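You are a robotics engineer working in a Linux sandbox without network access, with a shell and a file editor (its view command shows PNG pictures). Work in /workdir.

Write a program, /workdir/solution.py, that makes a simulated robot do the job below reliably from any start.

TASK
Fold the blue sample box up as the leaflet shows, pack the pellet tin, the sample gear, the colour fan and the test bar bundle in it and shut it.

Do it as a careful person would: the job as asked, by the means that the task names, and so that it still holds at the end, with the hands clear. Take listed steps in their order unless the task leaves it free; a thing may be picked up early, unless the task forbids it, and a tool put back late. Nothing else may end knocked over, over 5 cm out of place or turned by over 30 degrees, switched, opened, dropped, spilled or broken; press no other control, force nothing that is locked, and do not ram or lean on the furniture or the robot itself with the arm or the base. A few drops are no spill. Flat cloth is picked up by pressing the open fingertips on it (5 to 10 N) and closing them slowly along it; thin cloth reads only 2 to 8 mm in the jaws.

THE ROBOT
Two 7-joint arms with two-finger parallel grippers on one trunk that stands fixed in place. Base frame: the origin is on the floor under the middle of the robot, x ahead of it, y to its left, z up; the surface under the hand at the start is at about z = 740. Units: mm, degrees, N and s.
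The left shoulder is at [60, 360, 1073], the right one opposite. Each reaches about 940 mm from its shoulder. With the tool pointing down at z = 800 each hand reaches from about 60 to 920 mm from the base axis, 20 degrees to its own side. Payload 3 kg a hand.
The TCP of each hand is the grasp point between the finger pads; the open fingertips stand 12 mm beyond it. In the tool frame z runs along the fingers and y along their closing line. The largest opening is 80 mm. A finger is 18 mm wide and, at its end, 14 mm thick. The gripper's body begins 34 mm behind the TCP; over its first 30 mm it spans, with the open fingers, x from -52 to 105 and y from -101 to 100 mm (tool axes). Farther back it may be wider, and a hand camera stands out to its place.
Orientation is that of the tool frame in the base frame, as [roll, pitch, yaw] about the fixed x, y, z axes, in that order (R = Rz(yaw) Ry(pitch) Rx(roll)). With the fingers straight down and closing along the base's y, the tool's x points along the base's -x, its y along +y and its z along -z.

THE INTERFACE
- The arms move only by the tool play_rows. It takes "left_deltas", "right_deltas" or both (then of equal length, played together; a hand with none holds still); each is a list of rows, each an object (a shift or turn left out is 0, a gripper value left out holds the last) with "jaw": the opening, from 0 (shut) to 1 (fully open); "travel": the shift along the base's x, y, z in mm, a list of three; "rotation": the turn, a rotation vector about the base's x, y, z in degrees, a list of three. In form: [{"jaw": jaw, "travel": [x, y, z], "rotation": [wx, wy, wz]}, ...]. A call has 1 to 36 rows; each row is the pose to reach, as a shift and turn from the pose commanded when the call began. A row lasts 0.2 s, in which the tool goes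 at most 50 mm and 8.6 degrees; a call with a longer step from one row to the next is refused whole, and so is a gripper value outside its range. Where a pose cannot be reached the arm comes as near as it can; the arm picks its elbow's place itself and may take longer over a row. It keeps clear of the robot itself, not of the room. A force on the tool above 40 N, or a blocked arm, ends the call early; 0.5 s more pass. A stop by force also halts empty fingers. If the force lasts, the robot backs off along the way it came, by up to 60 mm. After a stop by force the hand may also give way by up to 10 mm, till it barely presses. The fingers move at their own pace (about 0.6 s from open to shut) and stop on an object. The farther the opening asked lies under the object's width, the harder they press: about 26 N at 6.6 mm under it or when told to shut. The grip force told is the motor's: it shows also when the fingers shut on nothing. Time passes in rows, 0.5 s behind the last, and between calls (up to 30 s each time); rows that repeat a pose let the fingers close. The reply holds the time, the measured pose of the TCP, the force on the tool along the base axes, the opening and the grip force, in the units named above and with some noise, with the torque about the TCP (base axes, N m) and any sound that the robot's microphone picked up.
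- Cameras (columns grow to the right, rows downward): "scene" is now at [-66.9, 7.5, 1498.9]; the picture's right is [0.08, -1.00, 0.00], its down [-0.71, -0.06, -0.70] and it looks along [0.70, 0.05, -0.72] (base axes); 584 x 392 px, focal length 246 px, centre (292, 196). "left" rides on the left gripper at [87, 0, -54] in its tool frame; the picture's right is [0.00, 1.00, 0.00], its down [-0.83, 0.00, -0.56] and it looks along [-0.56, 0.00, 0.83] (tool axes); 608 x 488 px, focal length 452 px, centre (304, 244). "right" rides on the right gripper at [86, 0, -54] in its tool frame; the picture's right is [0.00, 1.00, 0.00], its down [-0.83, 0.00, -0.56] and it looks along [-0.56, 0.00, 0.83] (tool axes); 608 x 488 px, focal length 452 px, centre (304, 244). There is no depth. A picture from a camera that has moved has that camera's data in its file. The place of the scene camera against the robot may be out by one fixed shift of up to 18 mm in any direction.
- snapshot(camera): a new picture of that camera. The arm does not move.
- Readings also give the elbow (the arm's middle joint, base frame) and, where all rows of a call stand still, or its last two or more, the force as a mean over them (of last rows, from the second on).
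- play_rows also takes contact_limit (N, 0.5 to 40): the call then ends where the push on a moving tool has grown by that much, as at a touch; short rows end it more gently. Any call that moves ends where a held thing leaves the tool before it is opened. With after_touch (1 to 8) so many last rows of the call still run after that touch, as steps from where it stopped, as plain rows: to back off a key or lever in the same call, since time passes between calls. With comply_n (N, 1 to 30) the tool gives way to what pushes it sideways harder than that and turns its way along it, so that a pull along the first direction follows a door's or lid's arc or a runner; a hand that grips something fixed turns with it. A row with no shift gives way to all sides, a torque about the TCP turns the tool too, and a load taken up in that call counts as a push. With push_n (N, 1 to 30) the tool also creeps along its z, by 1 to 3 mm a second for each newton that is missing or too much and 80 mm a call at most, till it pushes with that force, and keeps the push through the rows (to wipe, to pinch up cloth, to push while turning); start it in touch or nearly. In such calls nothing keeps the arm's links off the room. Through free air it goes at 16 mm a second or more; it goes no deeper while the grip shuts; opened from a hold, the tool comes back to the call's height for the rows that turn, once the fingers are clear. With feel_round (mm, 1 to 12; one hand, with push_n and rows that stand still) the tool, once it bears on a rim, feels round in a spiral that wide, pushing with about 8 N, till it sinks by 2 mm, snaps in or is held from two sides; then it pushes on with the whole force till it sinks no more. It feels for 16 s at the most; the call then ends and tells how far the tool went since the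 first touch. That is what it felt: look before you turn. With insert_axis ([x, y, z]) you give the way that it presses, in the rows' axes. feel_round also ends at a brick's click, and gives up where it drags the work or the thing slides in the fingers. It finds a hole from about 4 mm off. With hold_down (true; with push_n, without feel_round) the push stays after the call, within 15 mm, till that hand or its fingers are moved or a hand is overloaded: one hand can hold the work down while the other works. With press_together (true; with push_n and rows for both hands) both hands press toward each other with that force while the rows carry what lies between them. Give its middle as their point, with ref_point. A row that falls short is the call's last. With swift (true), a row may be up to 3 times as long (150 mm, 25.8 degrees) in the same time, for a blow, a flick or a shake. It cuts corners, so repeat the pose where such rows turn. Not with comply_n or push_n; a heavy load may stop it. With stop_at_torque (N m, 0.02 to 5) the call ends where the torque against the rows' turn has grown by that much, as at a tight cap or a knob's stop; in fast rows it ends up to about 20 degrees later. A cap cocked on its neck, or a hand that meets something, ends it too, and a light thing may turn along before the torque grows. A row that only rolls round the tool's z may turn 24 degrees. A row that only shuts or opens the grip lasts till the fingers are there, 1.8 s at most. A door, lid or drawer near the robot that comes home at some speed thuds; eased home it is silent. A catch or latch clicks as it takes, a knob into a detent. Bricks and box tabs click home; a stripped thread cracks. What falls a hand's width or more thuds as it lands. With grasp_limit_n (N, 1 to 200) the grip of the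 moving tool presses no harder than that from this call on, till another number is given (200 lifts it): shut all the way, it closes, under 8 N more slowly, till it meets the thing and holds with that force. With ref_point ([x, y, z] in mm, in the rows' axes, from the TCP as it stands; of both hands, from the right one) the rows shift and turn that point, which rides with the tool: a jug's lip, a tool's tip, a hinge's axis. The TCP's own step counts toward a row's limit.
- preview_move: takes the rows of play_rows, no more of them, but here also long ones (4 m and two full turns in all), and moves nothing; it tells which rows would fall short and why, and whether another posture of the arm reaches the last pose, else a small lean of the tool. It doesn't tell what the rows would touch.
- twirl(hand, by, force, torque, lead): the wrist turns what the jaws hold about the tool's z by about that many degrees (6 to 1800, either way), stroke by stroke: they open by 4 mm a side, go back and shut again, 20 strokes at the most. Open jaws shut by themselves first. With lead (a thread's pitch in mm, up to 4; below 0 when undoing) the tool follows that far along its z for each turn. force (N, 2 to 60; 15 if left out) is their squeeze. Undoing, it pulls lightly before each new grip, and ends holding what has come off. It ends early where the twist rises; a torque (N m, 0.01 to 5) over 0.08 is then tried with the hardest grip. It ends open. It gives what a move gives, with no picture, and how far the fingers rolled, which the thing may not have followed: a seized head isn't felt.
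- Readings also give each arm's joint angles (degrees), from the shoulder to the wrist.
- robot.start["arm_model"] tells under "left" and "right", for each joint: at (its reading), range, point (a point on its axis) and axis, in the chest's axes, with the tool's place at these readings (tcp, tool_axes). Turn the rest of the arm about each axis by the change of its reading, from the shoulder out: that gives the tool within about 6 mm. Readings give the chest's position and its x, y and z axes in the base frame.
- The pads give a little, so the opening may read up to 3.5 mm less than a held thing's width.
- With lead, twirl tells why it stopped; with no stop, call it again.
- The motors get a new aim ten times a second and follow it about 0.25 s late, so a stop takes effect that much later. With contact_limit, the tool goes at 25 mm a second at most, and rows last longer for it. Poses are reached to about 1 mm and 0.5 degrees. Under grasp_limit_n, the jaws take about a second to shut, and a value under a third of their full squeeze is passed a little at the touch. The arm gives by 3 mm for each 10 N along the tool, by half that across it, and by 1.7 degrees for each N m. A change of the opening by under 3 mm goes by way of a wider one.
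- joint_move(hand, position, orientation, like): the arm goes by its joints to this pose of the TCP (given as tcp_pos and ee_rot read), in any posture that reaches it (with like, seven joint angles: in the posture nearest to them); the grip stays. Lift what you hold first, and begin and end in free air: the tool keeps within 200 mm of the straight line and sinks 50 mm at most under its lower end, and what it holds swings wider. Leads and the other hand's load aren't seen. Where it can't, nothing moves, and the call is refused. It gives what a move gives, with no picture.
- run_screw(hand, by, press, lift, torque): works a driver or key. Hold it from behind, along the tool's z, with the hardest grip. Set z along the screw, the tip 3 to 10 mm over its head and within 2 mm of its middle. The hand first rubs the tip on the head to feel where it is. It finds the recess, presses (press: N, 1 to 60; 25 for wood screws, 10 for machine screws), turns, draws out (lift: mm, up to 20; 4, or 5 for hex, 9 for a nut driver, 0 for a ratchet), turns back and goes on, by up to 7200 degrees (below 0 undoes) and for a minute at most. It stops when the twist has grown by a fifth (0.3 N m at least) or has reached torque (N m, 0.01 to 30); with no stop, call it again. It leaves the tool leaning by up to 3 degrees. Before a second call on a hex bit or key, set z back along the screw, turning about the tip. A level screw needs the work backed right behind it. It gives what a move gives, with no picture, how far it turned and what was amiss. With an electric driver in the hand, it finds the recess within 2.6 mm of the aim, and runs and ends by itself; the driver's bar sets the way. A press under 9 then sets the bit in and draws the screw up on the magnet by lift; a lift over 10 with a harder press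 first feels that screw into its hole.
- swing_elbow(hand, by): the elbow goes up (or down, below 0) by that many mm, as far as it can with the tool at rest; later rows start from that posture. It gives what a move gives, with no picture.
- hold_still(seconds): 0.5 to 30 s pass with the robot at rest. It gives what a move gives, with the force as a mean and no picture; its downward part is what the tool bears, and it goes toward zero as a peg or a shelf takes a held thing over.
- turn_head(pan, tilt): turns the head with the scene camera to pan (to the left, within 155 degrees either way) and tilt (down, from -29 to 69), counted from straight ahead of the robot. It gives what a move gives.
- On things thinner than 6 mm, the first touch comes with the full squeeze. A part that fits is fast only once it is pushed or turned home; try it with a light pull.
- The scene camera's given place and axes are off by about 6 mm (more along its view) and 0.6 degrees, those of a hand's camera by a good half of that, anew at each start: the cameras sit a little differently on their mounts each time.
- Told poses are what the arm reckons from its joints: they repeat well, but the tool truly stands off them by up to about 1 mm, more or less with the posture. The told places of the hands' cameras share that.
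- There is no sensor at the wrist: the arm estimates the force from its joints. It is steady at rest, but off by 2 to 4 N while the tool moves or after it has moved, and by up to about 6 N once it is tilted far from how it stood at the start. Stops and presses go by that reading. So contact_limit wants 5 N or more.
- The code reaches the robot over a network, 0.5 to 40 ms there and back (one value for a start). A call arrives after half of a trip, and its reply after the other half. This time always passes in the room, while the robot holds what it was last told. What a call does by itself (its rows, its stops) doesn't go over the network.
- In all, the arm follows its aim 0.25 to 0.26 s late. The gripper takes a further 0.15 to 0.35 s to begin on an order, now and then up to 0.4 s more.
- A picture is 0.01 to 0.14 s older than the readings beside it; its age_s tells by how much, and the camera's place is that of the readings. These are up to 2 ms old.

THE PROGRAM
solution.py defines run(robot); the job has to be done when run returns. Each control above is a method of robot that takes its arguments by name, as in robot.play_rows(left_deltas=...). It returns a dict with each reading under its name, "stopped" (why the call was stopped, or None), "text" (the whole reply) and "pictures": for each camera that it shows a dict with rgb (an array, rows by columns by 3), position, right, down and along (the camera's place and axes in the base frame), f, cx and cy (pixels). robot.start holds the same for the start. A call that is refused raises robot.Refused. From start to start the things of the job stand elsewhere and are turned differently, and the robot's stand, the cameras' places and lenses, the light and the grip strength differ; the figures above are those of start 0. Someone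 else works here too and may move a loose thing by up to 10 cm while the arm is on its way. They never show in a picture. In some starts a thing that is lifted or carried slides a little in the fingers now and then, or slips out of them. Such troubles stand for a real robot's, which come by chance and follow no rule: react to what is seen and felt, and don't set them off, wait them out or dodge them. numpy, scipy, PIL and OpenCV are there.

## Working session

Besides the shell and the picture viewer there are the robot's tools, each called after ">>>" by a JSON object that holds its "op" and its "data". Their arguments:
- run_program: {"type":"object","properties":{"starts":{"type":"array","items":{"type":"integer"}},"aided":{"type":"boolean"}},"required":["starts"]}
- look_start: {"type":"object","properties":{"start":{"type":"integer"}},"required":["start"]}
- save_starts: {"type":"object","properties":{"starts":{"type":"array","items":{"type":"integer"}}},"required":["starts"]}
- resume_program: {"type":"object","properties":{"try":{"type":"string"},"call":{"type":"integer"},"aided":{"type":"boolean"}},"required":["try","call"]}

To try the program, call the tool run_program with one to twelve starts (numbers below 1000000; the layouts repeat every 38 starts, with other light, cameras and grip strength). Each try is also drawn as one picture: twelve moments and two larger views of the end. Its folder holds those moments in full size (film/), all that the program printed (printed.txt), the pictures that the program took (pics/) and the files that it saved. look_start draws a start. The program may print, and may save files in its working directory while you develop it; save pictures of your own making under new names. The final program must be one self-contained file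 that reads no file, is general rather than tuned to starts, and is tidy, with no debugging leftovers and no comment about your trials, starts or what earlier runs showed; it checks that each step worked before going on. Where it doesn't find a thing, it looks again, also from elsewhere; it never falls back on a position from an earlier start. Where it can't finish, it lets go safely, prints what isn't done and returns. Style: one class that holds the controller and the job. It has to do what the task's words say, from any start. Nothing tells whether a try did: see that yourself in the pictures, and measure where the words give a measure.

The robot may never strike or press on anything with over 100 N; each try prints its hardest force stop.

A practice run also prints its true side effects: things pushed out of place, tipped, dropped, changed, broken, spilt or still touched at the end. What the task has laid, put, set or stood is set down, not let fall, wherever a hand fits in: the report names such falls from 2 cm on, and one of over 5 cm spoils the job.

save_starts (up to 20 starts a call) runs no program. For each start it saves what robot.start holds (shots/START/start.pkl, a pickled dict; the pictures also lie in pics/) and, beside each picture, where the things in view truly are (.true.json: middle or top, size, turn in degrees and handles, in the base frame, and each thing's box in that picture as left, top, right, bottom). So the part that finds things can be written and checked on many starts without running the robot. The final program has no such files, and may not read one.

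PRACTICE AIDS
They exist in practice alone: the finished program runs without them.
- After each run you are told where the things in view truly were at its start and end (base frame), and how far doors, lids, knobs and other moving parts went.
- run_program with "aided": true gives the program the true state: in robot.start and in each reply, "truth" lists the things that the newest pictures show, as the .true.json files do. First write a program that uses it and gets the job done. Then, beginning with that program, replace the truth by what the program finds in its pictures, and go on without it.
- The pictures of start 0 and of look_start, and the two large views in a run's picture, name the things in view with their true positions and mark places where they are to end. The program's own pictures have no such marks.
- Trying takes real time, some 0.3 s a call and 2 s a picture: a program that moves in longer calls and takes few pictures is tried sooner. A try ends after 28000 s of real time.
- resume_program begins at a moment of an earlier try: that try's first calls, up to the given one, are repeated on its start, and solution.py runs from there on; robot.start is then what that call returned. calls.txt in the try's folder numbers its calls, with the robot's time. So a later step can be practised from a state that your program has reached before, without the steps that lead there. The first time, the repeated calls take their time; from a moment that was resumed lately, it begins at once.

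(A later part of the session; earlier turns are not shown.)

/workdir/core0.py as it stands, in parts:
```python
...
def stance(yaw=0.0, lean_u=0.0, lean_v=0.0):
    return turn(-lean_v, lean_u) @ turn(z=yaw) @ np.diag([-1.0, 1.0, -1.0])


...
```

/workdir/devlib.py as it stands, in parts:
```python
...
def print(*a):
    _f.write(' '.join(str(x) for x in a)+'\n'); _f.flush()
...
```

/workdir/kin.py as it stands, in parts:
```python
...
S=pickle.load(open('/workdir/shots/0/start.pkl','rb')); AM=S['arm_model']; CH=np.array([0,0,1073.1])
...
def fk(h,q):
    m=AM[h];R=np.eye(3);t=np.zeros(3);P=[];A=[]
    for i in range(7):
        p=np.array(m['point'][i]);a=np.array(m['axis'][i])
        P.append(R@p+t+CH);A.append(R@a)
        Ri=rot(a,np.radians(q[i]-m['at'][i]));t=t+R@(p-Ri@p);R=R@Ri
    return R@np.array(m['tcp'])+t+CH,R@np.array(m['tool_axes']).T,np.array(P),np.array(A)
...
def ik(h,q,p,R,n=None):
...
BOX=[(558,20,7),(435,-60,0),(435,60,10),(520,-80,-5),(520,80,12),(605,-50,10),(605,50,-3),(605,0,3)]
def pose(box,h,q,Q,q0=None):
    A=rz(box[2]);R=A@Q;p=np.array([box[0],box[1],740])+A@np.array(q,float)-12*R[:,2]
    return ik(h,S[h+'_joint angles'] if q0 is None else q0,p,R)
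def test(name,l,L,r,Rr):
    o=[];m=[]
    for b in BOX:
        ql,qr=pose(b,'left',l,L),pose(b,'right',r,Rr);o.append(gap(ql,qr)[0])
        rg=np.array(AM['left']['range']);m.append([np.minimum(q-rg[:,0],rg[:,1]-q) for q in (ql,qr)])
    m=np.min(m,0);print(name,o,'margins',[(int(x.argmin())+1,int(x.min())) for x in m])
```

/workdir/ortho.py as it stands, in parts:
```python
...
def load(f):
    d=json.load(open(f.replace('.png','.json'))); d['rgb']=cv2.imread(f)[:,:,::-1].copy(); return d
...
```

View /workdir/pics/o.png

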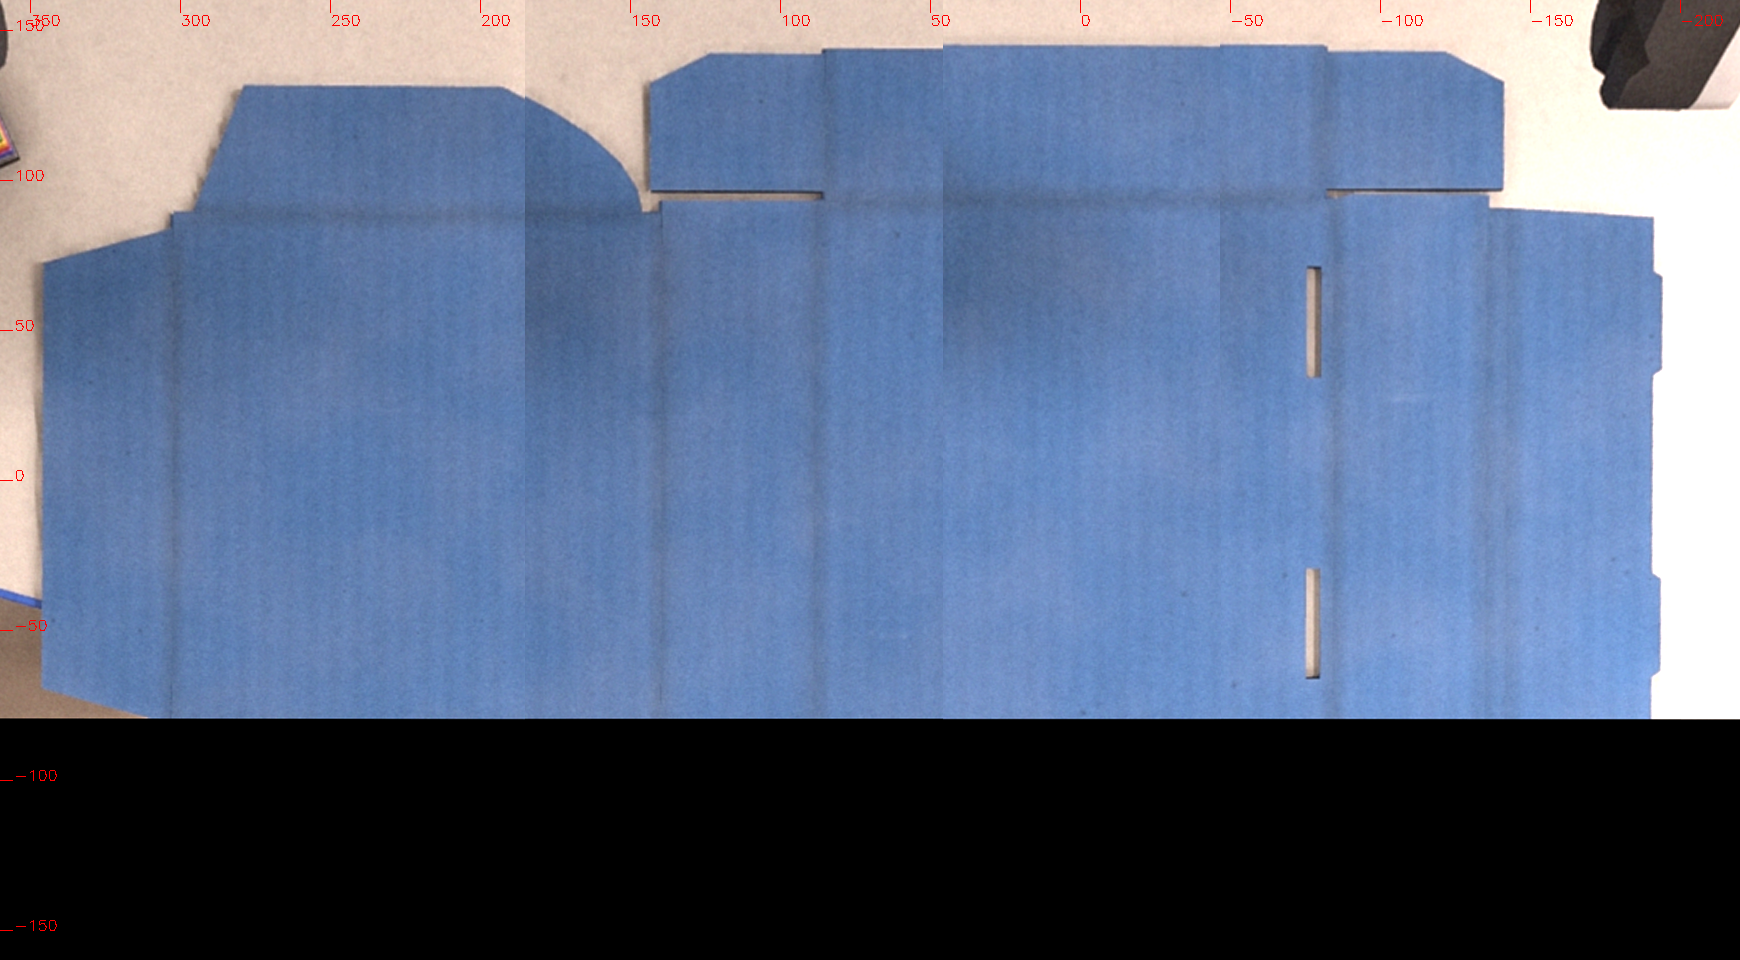

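```bash
cd /workdir
cat > k2.py <<'E'
from kin import *
from core0 import stance
print([np.round(r) for r in AM['left']['range']]); print([np.round(r) for r in AM['right']['range']])
import kin
kin.BOX[:]=[(567,26,6),(435,-10,3),(520,-10,3),(605,-10,3),(435,-50,3),(605,-50,3)]
for x,y,z in((450,380,1230),(420,450,1150),(380,520,1100)):
    for yaw in (0,-90):
        q=ik('left',S['left_joint angles'],np.array([x,y,z]),stance(yaw)); print(x,y,z,yaw,np.round(q),np.round(fk('left',q)[0]))
test('home',(0,290,230),stance(-90),(0,-150,230),stance(90))
test('calib',(0,230,200),stance(0,28),(0,-90,200),stance(0,28))
test('drag',(0,400,230),stance(-90),(0,-85,5),stance(90,0,30))
for ln,v in((-15,-15),(-25,-15),(-30,20),(-35,-15)):
  for l in (-40,-50): test(f'back side{ln} {v} {l}',(0,68,231),stance(0,0,l),(-91.5,v,55),stance(0,ln))
for l in (-40,-50,-60): test(f'back FW {l}',(0,68,231),stance(0,0,l),(0,-85,55),stance(90,0,-35))
for l in (-40,-50,-60): test(f'back side u40 {l}',(45,68,231),stance(0,0,l),(-91.5,-15,55),stance(0,-20))
for y in (0,-15): test(f'front {y}',(-20,50,6),stance(y,12,22),(50,-70,15),stance(0,3,0))
test('far',(66,42,25),stance(0,25),(-45,-10,5),stance(0,-15))
test('far0',(140,0,5),stance(0,-3),(-45,-10,5),stance(0,-15))
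test('near',(18,10,5),stance(0,25),(-140,0,5),stance(0,3))
test('farw',(125,210,5),stance(0,-3),(-45,195,5),stance(0,-15))
test('nearw',(12,250,5),stance(0,25),(-125,240,5),stance(0,3))
test('flap',(0,340,5),stance(-90,0,-3),(0,188,3),stance(90))
test('tuck',(0,52,53),stance(0,0,16),(0,-81,57),stance(90,0,-35))
E
python3 k2.py
```

```text
[array([-164.,  164.]), array([-99.,  99.]), array([-164.,  164.]), array([  6., 174.]), array([-164.,  164.]), array([-33., 179.]), array([-209.,  119.])]
[array([-164.,  164.]), array([-99.,  99.]), array([-164.,  164.]), array([  6., 174.]), array([-164.,  164.]), array([-33., 179.]), array([-209.,  119.])]
450 380 1230 0 [  2. -30.  -4. 125.  -2.  85.  -1.] [ 450.  380. 1230.]
450 380 1230 -90 [ 14. -31. -12. 125.  -6.  85. -87.] [ 450.  380. 1230.]
420 450 1150 0 [ -3. -35.  -9. 140.  -5.  75.  -9.] [ 420.  450. 1150.]
420 450 1150 -90 [  9. -36. -19. 139. -11.  76. -93.] [ 420.  450. 1150.]
380 520 1100 0 [ -9. -37. -16. 148. -10.  68. -18.] [ 380.  520. 1100.]
380 520 1100 -90 [   4.  -40.  -26.  147.  -17.   70. -101.] [ 380.  520. 1100.]
home [236, 250, 238, 234, 250, 233] margins [(4, 16), (4, 24)]
calib [119, 122, 120, 118, 122, 118] margins [(4, 37), (4, 47)]
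drag [260, 269, 263, 260, 277, 267] margins [(4, 13), (4, 43)]
back side-15 -15 -40 [24, 21, 27, 21, 14, 21] margins [(7, 51), (7, 11)]
back side-15 -15 -50 [20, 8, 22, 17, 1, 17] margins [(7, 50), (7, 11)]
back side-25 -15 -40 [51, 16, 29, 52, 10, 40] margins [(7, 51), (7, 0)]
back side-25 -15 -50 [40, 6, 23, 37, 0, 29] margins [(7, 50), (7, 0)]
back side-30 20 -40 [39, -1, 19, 36, -6, 22] margins [(7, 51), (7, 0)]
back side-30 20 -50 [27, -4, 12, 22, -8, 11] margins [(7, 50), (7, 0)]
back side-35 -15 -40 [48, 16, 30, 42, 11, 38] margins [(7, 51), (7, 0)]
back side-35 -15 -50 [30, 8, 26, 22, 3, 18] margins [(7, 50), (7, 0)]
back FW -40 [26, -24, 3, 27, -32, 18] margins [(7, 51), (4, 28)]
back FW -50 [-1, -61, -29, -3, -66, -10] margins [(7, 50), (4, 28)]
back FW -60 [-25, -71, -54, -34, -66, -38] margins [(2, 41), (4, 28)]
back side u40 -40 [64, 42, 65, 59, 34, 53] margins [(2, 48), (7, 0)]
back side u40 -50 [55, 34, 44, 36, 27, 18] margins [(4, 35), (7, 0)]
back side u40 -60 [36, 15, 18, 3, 11, -73] margins [(4, 0), (7, 0)]
front 0 [-1, 3, 3, 3, 3, 5] margins [(4, 36), (4, 39)]
front -15 [0, 3, 4, 4, 4, 7] margins [(4, 36), (4, 39)]
far [67, 69, 69, 54, 69, 53] margins [(2, 26), (7, 17)]
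far0 [6, 16, 12, -7, 18, -5] margins [(2, 26), (7, 17)]
near [23, 36, 28, 11, 35, 10] margins [(2, 33), (4, 19)]
farw [10, 3, 8, -3, 0, -8] margins [(4, 39), (7, 28)]
nearw [32, 36, 33, 19, 33, 13] margins [(4, 36), (2, 43)]
flap [16, 45, 35, 13, 45, 22] margins [(4, 14), (2, 33)]
tuck [83, 97, 89, 90, 120, 100] margins [(4, 30), (4, 28)]
```

```bash
cd /workdir && cat > k3.py <<'E'
import pickle,numpy as np
for r,ts in (('046_start12',(43,86,120,163,178,206,237,266)),('050_start12',(314,328,338)),('054_start12',(389,401))):
    D=pickle.load(open(f'runs/{r}/D.pkl','rb'))
    for t in ts:
        print(r[:3],t,*[f"{h[0]}{np.round(min((d for d in D if d['h']==h),key=lambda d:abs(d['t']-t))['q']).astype(int)}" for h in('left','right')])
from kin import *
from core0 import stance
import kin
kin.BOX[:]=[(567,26,6),(435,10,3),(480,10,3),(520,10,3),(605,10,3)]
for b in BOX: print(b,*[np.round(pose(b,'right',p,s)).astype(int) for p,s in(((-45,-10,5),stance(0,-15)),((-91.5,-15,55),stance(0,-15)),((-133,-42,35),stance(0,-25)))])
for u,v,ln,lv,vl in((-45,195,-15,0,210),(-55,195,-15,0,210),(-55,195,-15,0,250),(-55,195,-20,0,250)): test(f'farw {u,v,ln,lv,vl}',(137,vl,2),stance(0,-3),(u,v,5),stance(0,ln,lv))
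for u,v,ln,lv,vl in((-45,-10,-15,0,0),(-55,-10,-15,0,0),(-55,-20,-15,0,20),(-55,-20,-20,0,20)): test(f'far0 {u,v,ln,lv,vl}',(151,vl,2),stance(0,-3),(u,v,5),stance(0,ln,lv))
for y,lu,lv in ((-15,12,22),(-15,12,26),(-15,6,22),(-15,18,22)): test(f'front {y,lu,lv}',(-20,50,6),stance(y,lu,lv),(50,-70,15),stance(0,3,0))
E
python3 k3.py
```

```text
046 43 l[13 55 13 69  1 78 29] r[ 40  36  -4 124 -37   8  66]
046 86 l[15 50 16 92  2 60 34] r[ 82  25 -46 144 -53  -4  89]
046 120 l[  9  28   5 137 -10  14  30] r[ 16  34   9 109   2  36  14]
046 163 l[  9  15  17 145   2  18  32] r[ -9  39  27 124 -13  20 -73]
046 178 l[ -4  39  30 125  18  20  12] r[-15  37  32 116  21  31 -14]
046 206 l[ -4  40  30 125  18  21  12] r[ 26  44   3 102  -1  37  21]
046 237 l[-11  45  20  92  -8  70  18] r[ 58  52  -5  92 -16  28  62]
046 266 l[-13  37  21 118  -8  51  21] r[ 78  40 -19 109 -26  20  80]
050 314 l[-72  37  57 144 -16  20 -86] r[ 38  63  17  70 -20  50 -39]
050 328 l[-57  39  48 141  18  16 -26] r[ 56  26 -15 134 -18   8  53]
050 338 l[ 10  36  38  91 -46 105  64] r[ 56  27 -15 134 -17   7  53]
054 389 l[ 11  29  18 126  54  19 -18] r[-38  63  56 120 -38  22 -60]
054 401 l[ 34  30  -4 124  25  23  14] r[-45  61  62 123 -37  27 -62]
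(567, 26, 6) [ 43  37  -6 122 -29   9  61] [ 41  26  -3 132 -36  12  68] [ 60  27 -24 134 -91   3 119]
(435, 10, 3) [ 58  29 -15 138 -53   4  95] [ 43  16   4 146 -61  13 102] [ 32  17  18 149 -99  23 119]
(480, 10, 3) [ 53  31 -13 134 -43   5  83] [ 44  19  -1 142 -53  11  92] [ 38  19   7 145 -99  19 119]
(520, 10, 3) [ 48  34 -10 130 -36   6  73] [ 43  22  -3 139 -46  11  82] [ 45  21  -4 141 -97  14 119]
(605, 10, 3) [ 39  39  -5 118 -26  11  58] [ 39  28  -3 128 -32  13  64] [ 62  30 -29 132 -79   0 115]
farw (-45, 195, -15, 0, 210) [17, 17, 20, 22, 6] margins [(4, 41), (7, 30)]
farw (-55, 195, -15, 0, 210) [25, 27, 29, 31, 14] margins [(4, 41), (7, 29)]
farw (-55, 195, -15, 0, 250) [30, 29, 31, 32, 18] margins [(4, 39), (7, 29)]
farw (-55, 195, -20, 0, 250) [48, 45, 46, 47, 40] margins [(4, 39), (7, 20)]
far0 (-45, -10, -15, 0, 0) [12, 24, 23, 19, -3] margins [(2, 32), (7, 23)]
far0 (-55, -10, -15, 0, 0) [21, 34, 33, 28, 5] margins [(2, 32), (7, 20)]
far0 (-55, -20, -15, 0, 20) [33, 40, 37, 36, 21] margins [(2, 35), (7, 19)]
far0 (-55, -20, -20, 0, 20) [51, 49, 52, 51, 40] margins [(2, 35), (7, 0)]
front (-15, 12, 22) [0, 4, 4, 4, 4] margins [(4, 34), (4, 45)]
front (-15, 12, 26) [7, 15, 12, 11, 11] margins [(4, 35), (4, 45)]
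front (-15, 6, 22) [0, -5, -2, 1, 5] margins [(4, 33), (4, 45)]
front (-15, 18, 22) [5, 15, 12, 10, 7] margins [(4, 37), (4, 45)]
```

```bash
cd /workdir && ls && cat core0.py && cat steps.py
```

```text
D23.pkl
b.sh
core0.py
devlib.py
exp.py
exp_all.py
exp_front.py
exp_pair.py
exp_tuck.py
fitc.py
k2.py
k3.py
kin.py
last.sh
lib0.py
log.txt
mont.py
ortho.py
pics
runs
shots
show_truth.py
solution.py
start0
steps.py
tail.py
tops.py
import re
import numpy as np
import cv2
from scipy.spatial.transform import Rotation

HANDS = ("left", "right")
TIP = 12.0


def cos(a):
    return np.cos(np.radians(a))


def sin(a):
    return np.sin(np.radians(a))


def turn(x=0.0, y=0.0, z=0.0):
    return Rotation.from_rotvec([x, y, z], degrees=True).as_matrix()


def stance(yaw=0.0, lean_u=0.0, lean_v=0.0):
    return turn(-lean_v, lean_u) @ turn(z=yaw) @ np.diag([-1.0, 1.0, -1.0])


class Trouble(Exception):
    pass


class Core:
    def __init__(self, robot):
        self.robot = robot
        self.reading = robot.start
        self.origin = np.array([0.0, 0.0, 740.0])
        self.axes = np.eye(3)
        self.aim = {}
        self.carrying = False
        self.gap = {h: min(80.0, self.reading[h + "_gripper_width"]) for h in HANDS}
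        for hand in HANDS:
            self.aim[hand] = self.measured(hand)

    def measured(self, hand):
        rotation = Rotation.from_euler("xyz", self.reading[hand + "_ee_rot"], degrees=True)
        return np.array(self.reading[hand + "_tcp_pos"], float), rotation.as_matrix()

    def tip(self, hand, aimed=False):
        place, axes = self.aim[hand] if aimed else self.measured(hand)
        return self.axes.T @ (place + TIP * axes[:, 2] - self.origin)

    def force(self, hand):
        return self.axes.T @ np.array(self.reading[hand + "_force"])

    def move(self, ways, speed=200.0, dwell=0, **options):
        """ways: hand -> list of (tip, stance, gap)"""
        now = {h: (*self.aim[h], self.gap[h]) for h in ways}
        rows = {h: [] for h in ways}
        for leg in range(max(len(w) for w in ways.values())):
            goal, count = {}, 1
            for hand, way in ways.items():
                place, axes, gap = now[hand]
                tip, new_axes, new_gap = (*way[leg], None, None)[:3] if leg < len(way) else (None,) * 3
                new_axes = axes if new_axes is None else self.axes @ new_axes
                tip = place + TIP * axes[:, 2] if tip is None else self.origin + self.axes @ np.array(tip, float)
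                goal[hand] = (tip - TIP * new_axes[:, 2], new_axes, gap if new_gap is None else new_gap)
                angle = np.degrees(Rotation.from_matrix(new_axes @ axes.T).magnitude())
                count = max(count, int(np.ceil(max(np.linalg.norm(goal[hand][0] - place) / (0.2 * speed), angle / 8.0))))
            for hand in ways:
                (place, axes, gap), (new_place, new_axes, new_gap) = now[hand], goal[hand]
                swing = Rotation.from_matrix(new_axes @ axes.T).as_rotvec(degrees=True)
                for part in np.arange(1, count + 1) / count:
                    rows[hand].append((place + part * (new_place - place), turn(*(part * swing)) @ axes, gap + part * (new_gap - gap)))
            now = goal
        for hand in ways:
            rows[hand] += rows[hand][-1:] * dwell
        self.play(rows, **options)

    def play(self, rows, **options):
        while any(rows.values()):
            deltas = {h + "_deltas": [self.delta(h, *row) for row in rows[h][:36]] for h in rows}
            self.reading = self.robot.play_rows(**deltas, **options)
            stopped, done = self.reading["stopped"], 36
            for hand in rows:
                *self.aim[hand], self.gap[hand] = rows[hand][:36][-1]
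            if stopped:
                done = int(re.search(r"row (\d+)|$", stopped).group(1) or 1)
                count = len(rows[hand])
                for hand in HANDS:
                    rows.setdefault(hand, [(*self.aim[hand], self.gap[hand])] * count)
                    rows[hand].insert(done - 1, rows[hand][done - 1])
                    self.aim[hand] = self.measured(hand)
                if self.carrying or "left the tool" not in stopped:
                    raise Trouble(stopped)
            elif "out of reach" in self.reading["text"]:
                for hand in rows:
                    self.aim[hand] = self.measured(hand)
                raise Trouble("reach")
            rows = {h: rows[h][done:] for h in rows}

    def delta(self, hand, place, axes, gap):
        start, start_axes = self.aim[hand]
        swing = Rotation.from_matrix(axes @ start_axes.T).as_rotvec(degrees=True)
        return {"travel": (place - start).tolist(), "rotation": swing.tolist(), "jaw": float(np.clip(gap / 80.0, 0, 1))}

    def go(self, hand, tip=None, axes=None, gap=None, **options):
        self.move({hand: [(tip, axes, gap)]}, **options)

    def trace(self, hand, tips, **options):
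        self.move({hand: [(tip,) for tip in tips]}, **options)

    def wait(self, seconds):
        self.reading = self.robot.hold_still(seconds=seconds)

    def settle(self, hand):
        self.aim[hand] = (self.measured(hand)[0], self.aim[hand][1])
SHOULDER={'left':np.array([60,360,0.]),'right':np.array([60,-360,0.])}
class Steps(Core):
    def corner(self, axes, direction, gap=0.0):
        """Offset from the tip's middle to the part of the finger ends that lies foremost along direction."""
        along = axes.T @ np.array(direction, float)
        side = np.where(np.abs(along[:2]) > 0.2, np.sign(along[:2]), 0.0)
        return axes[:, :2] @ (side * [8.7, 14.0 + gap / 2])
    def drop(self, axes, gap=0.0):
        return np.abs(axes[2, :2]) @ [8.7, 14.0 + gap / 2]
    def hop(self, targets, height=80.0):
        ways = {h: [(self.tip(h),)] for h in targets if np.linalg.norm(self.tip(h) - self.tip(h, True)) > 3}
        if ways:
            self.move(ways, speed=25)
        for hand, (tip, axes, gap) in targets.items():
            here = self.tip(hand, True)
            ways[hand] = [([*here[:2], max(here[2], height)],), ([*tip[:2], max(tip[2], height)], axes, gap), (tip,)]
        self.move(ways, dwell=1)
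        for hand in targets:
            self.aim[hand] = self.measured(hand)
    def give(self, hand, force):
        """How far beyond a contact the hand has to aim to press with this force."""
        outward = self.axes.T @ (self.aim[hand][0] - SHOULDER[hand])
        soft = np.array([*0.6 * outward[:2] / np.linalg.norm(outward[:2]), 0.8])
        return 0.28 * np.array(force, float) + 0.3 * soft * (soft @ force)
    def hold(self, hand, u, v, axes, gap, against=(0, 0), force=16.0, height=80.0, level=3.0):
        spot = np.array([u, v, level + self.drop(axes, gap)])
        self.hop({hand: (spot + [0, 0, 5], axes, gap)}, height)
        self.trace(hand, [spot - [0, 0, 1], spot + self.give(hand, [0, 0, -0.6 * force])], speed=15, dwell=2)
        spot[2] = self.tip(hand)[2]
        softness = np.clip((spot - self.tip(hand, True))[2] / self.give(hand, [0, 0, max(self.force(hand)[2], 1)])[2], 0.6, 1.5)
        self.trace(hand, [spot + softness * self.give(hand, [*against, -force])], speed=15)
    def feel_table(self, spots):
        """Touch the flat card with the fingertips; gives the height at which they just clear the table."""
        self.hop({h: ([*spot, 7], axes, gap) for h, (spot, axes, gap) in spots.items()}, 30)
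        self.move({h: [([*spots[h][0], 0.5],)] for h in spots}, speed=12, dwell=1)
        return {h: self.tip(h)[2] - 2.2 for h in spots}
    def fold(self, hand, hinge, out, yaw, width, angle, seconds, aside=0):
        hinge, out, up = np.array([*hinge, 0.0]), np.array([*out, 0.0]), np.array([0, 0, 1.0])
        low = 0.0
        def at(r, a, lean, lift=0.0, push=0.0):
            axes = stance(yaw, *(lean * out[:2]))
            z = r * sin(a) + lift + np.interp(a, [0, 90, 180], [low, 1.5, 3])
            bend = min(a / 4, 4) * (push > 0)
            force = -out * (push * cos(a) + bend * sin(a)) + up * (bend * cos(a) - push * sin(a))
            return hinge + out * (r * cos(a) + sin(a)) + up * z - self.corner(axes, -out) + self.give(hand, force), axes, 0
        self.hop({hand: at(width - 11, 0, 0, 7)}, height=12)
        self.move({hand: [at(width - 11, 0, 0, 0.5)]}, speed=12, dwell=1)
        low = self.tip(hand)[2] - 2.6
        self.move({hand: [at(width - 11, 0, 0, 6), at(width + 6, 0, -3, 5)]}, speed=50)
        self.move({hand: [at(width + 4, 0, -3, 0.6), at(width - 2, 0, -3, 0.6, 2)]}, speed=12)
        for _ in range(4):
            lag = (self.tip(hand) - self.tip(hand, True)) @ out
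            if lag > 1.5:
                break
            hinge -= 2.5 * out
            self.move({hand: [at(width - 2, 0, -3, 0.6, 2)]}, speed=12)
        shift = (self.tip(hand) - at(width, 0, -3)[0]) @ out
        print('low',low,'shift',shift)
        hinge += out * shift
        self.move({hand: [at(width - 1, 0, -3, 0, 16)]}, speed=12)
        self.move({hand: [at(width - 1.5, a, -3, 0, 16) for a in (8, 16, 22, 30)]}, speed=30)
        clear = at(width + 5, 25, -3)
        hinge[1] += aside
        self.move({hand: [clear, at(width + 5, 0, 0, 3)]}, speed=60)
        self.move({hand: [at(width + 2, 0, 0, 2), at(width - 1, 0, 0, 2, 12), at(width - 2, 10, 6, 1, 11), at(width - 4.5, 20, 12, 0, 6)]}, speed=18)
        sweep = [a for a in (32, 45, 60, 75, 90, 105, 120, 132, 144, 156) if a < angle - 3] + [angle]
        self.move({hand: [at(width - np.interp(a, [0, 20, 45, 70], [5.5, 6.5, 8.5, 9.5]), a, min(25, 0.6 * a, 180-a)) for a in sweep]}, speed=35)
        self.wait(seconds); self.log('held')
        rest = 0.55 * angle - 15
        self.move({hand: [at(width - 9, a, 25) for a in np.linspace(angle - 20, rest, 5)] + [at(width - 9, rest, 25, 40)]}, speed=80)
    def sides(self):
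        self.hop({"left": ([143, 10, 12], stance(), 0), "right": ([-45, -10, 12], stance(0, -15), 80)})
        self.hold("right", -45, -10, stance(0, -15), 80, (7, 0), 27, height=12)
        self.fold("left", (91.5, 0), (1, 0), 0, 51.5, 146, 18, 42)
        if self.ang('right side')<50: raise Trouble('x')
        self.hop({"right": ([-150, 0, 12], stance(), 0)}, height=12)
        self.hold("left", 18, 10, stance(0, 25), 80, (-7, 0), 27)
        self.fold("right", (-91.5, 0), (-1, 0), 0, 51.5, 146, 18, -42)
        if self.ang('left side')<50: raise Trouble('x')
    def flap(self, angle=166):
        self.hop({"left": ([15, 400, 80], stance(), 0), "right": ([-110, 60, 80], stance(), 80)})
        self.hop({"left": ([0, 345, 80], stance(-90), 0), "right": ([0, 150, 80], stance(90), 80)})
        self.frame()
        self.hold("right", 0, 188, stance(90), 80, (0, 7), 25)
        self.fold("left", (0, 300.7), (0, 1), -90, 42.3, angle, 8)
    def wings(self, angle=165, seconds=8):
        self.hop({"left": ([140, 300, 80], stance(), 0), "right": ([-45, -60, 80], stance(), 80)})
        self.frame()
        self.hold("right", -45, 195, stance(0, -15), 80, (7, 0), 27)
        self.fold("left", (87, 210), (1, 0), 0, 42, angle, seconds, 38)
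        self.hop({"right": ([-140, 235, 12], stance(), 0)}, height=12)
        self.frame()
        self.hold("left", 12, 250, stance(0, 25), 80, (-7, 0), 27)
        self.fold("right", (-87, 240), (-1, 0), 0, 42, angle, seconds, -40)
    def lid_at(self,v,z,lean):
        axes=stance(-90,0,lean)
        return np.array([0,86.5+v,z])-self.corner(axes,[0,-1,0]),axes,0
    def back(self, far=214.2, flap=96):
        s=self
        at=s.lid_at
        def arc(r,e,lean): return at(r*cos(e),r*sin(e)+2,lean)
        def run(pts,**k): s.move({'left':list(pts)},**k)
        def grip(e,gap,pull=0.0,up=22):
            axes=stance(0,0,90-flap-0.9*e)
            return np.array([0,86.5+(far+pull)*cos(e),1.5+(far+pull)*sin(e)])-up*axes[:,2],axes,gap
        s.hold('right',-91.5,-15,stance(0,-15),80,(0,0),22,level=51)
        s.hop({'left':grip(0,36,0,55)}); run([grip(0,36)],speed=60)
        run([grip(0,0)],dwell=3)
        for e in (15,30,45,60,75,90): run([grip(x,0,2) for x in (e-7.5,e)],speed=80)
        run([grip(94,0,1)],speed=40)
        s.wait(10)
        run([grip(x,0,1) for x in (85,77,70,62,55,47,40)],speed=80)
        run([grip(40,40)],dwell=3)
        run([grip(40,40,0,80)]); s.log('BACK')
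    def shut(self):
        s=self
        at=s.lid_at
        def arc(r,e,lean): return at(r*cos(e),r*sin(e)+2,lean)
        def run(pts,**k): s.move({'left':list(pts)},**k)
        s.hop({'right':([0,-85,100],stance(90,0,-35),80)})
        s.frame()
        s.hold('right',0,-85,stance(90,0,-35),80,(0,4),18,level=50)
        run([arc(310,45,30),arc(300,22,40)])
        run([arc(270,22,40),arc(165,22,45),arc(160,55,45),arc(155,70,45),arc(150,85,40),arc(145,95,35)],speed=80)
        def lid(a,L,back=0): return at(back-L*sin(a)+1.5*cos(a),52.7+L*cos(a)+1.5*sin(a)+max(0,17.4*sin(a-75)),max(15,55-a))
    def tuck(self):
        s=self
        def run(pts,**k): s.move({'left':list(pts)},**k)
        def lid(a,L,yaw,lean,gap):
            axes=stance(yaw,0,lean)
            spot=np.array([0,86.5-L*sin(a)+1.5*cos(a),52.7+L*cos(a)+1.5*sin(a)])
            return spot-s.corner(axes,[0,-cos(a),-sin(a)],gap)*[0,1,1],axes,gap
        def cage(a,v,lift=0):
            lean=90-a+np.degrees(np.arcsin((12.7*sin(a)+1.5)/80))
            axes=stance(0,0,lean)
            return np.array([0,v,40+lift])-40*axes[:,1],axes,80
        def nose(a,f,r=33):
            axes=stance(90,0,-35)
            spot=np.array([0,88.5-163*sin(a)-r*sin(a+f)+1.5*cos(a+f),52.7+163*cos(a)+r*cos(a+f)+1.5*sin(a+f)])
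            return spot-s.corner(axes,[0,1,0]),axes,80
        run([lid(20,96,-90,50,0)],speed=40)
        run([lid(20,96,y,52,0) for y in (-60,-30,0)]+[lid(20,98,0,54,80)],speed=40)
        run([cage(45,92)],speed=30)
        s.hop({'right':([0,-150,90],stance(90,0,-35),80)},height=70)
        for a in (55,64,72): run([cage(a,90)],speed=30)
        s.hop({'right':nose(72,35)},height=100)
        for f in (57,67,77,87,98): s.move({'right':[nose(72,f)]},speed=20)
        s.snap('right')
        s.move({'left':[cage(78,90)],'right':[nose(76,97,31)]},speed=15)
        s.move({'left':[cage(82,90)]},speed=15)
        s.move({'right':[([0,-125,75],)]},speed=60)
        for a in (86,90,94): s.move({'left':[cage(a,90)]},speed=15)
        s.wait(15); s.log('SHUT')
        s.move({'left':[cage(94,104)]},speed=15)
        s.move({'left':[cage(94,104,20),cage(94,104,80)]},speed=30); s.log('FREE')
        s.wait(5); s.log('FREE')
        s.wait(30); s.log('FREE')
    def front(self):
        s = self
        U = 50
        def at(d,z,gap,lean,lu,part):
            axes=stance(0,lu,-lean)
            return np.array([U,-86.5+d,z])-axes[:,1]*part, axes, gap
        def lead(d,z,gap,lean=0,lu=0): return at(d,z,gap,lean,lu,14+gap/2)
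        def back(d,z,gap,lean=0,lu=0): return at(d,z,gap,lean,lu,-gap/2)
        def run(f,pts,**k): s.move({'right':[f(*p) for p in pts]},**k)
        s.hop({'right':lead(-113,5,0)})
        s.hold('left',-20,50,stance(0,12,22),0,(0,-2),20)
        run(lead,[(-113,-1.8,0)],speed=12,dwell=1)
        low=s.tip('right')[2]+0.5
        run(lead,[(-113,low+.2,0),(-113,low+.2,0),(-110,low,0),(-104.5,low,0)],speed=12)
        run(lead,[(-(104.5-a/25)*cos(a),(104.5-a/25)*sin(a)+low,0,a*.6) for a in (4,8,15,22,30,40,50)],speed=50)
        run(lead,((-51,86,0,33),(-35,88,0,38),(-18,86,0,43),(4,81,0,46),(18,78,0,36)),speed=40,dwell=5)
        run(lead,((5,98,0,36),(-50,110,0,36),(-95,85,0,36),(-85,45,0,36)),speed=120)
        run(lead,((-58,49,0,35),(-38,60,20,35),(-18,65,44,35),(-2,66,48,33),(10,65,48,32),(26,65,39,34)),speed=30)
        run(back,((-1.5,38,42,30),(-1.5,38,44,20),(-1.5,37,42,12),(-2,34,38,3)),speed=12)
        for p in ((-2,22,36,0,3),(-2,14,30,0,3),(-2,15.5,24,1,3),(-2,17,18,2,3),(-1.5,19,9,3,3)):
            run(back,[p],speed=15,dwell=2)
        run(back,[(-1,5,9,0,3)],speed=12,dwell=1)
        s.log('PINCH')
        run(back,[(-8.6,18,24,0,5)],dwell=3)
        run(back,[(-8.6,80,24,0,5)])
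    def ear(self, hand, side, end, angle, seconds):
        axes = stance(0, 0, 6 * end)
        hinge = np.array([side * 94.0, end * 83.3, 33.0])
        def at(a, r=45):
            along = np.array([-side * sin(a), end * cos(a), 0])
            push = np.array([-side * cos(a), -end * sin(a), 0])
            return hinge + r * along - 1.5 * push - self.corner(axes, push) * [1, 1, 0]
        self.hop({hand: (at(-25), axes, 0)})
        self.trace(hand, [at(a) for a in np.linspace(15, angle, 9)], speed=70)
        self.wait(seconds)
        self.trace(hand, [at(a) for a in (120, 90, 60)] + [at(60) + [0, 0, 45]], speed=120)
    def ears(self):
        self.frame()
        self.hop({"left": ([0, 215, 80], stance(), 80), "right": ([-120, -130, 80], stance(), 0)})
        self.hold("left", 0, 215, stance(), 80)
        for side in (-1, 1):
            self.ear("right", side, -1, 155, 7)
        self.frame()
        self.hop({"left": ([120, 130, 80], stance(), 0), "right": ([0, -172, 80], stance(90, 0, -12), 80)})
        self.hold("right", 0, -172, stance(90, 0, -12), 80)
        for side in (1, -1):
            self.ear("left", side, 1, 158, 8)
```

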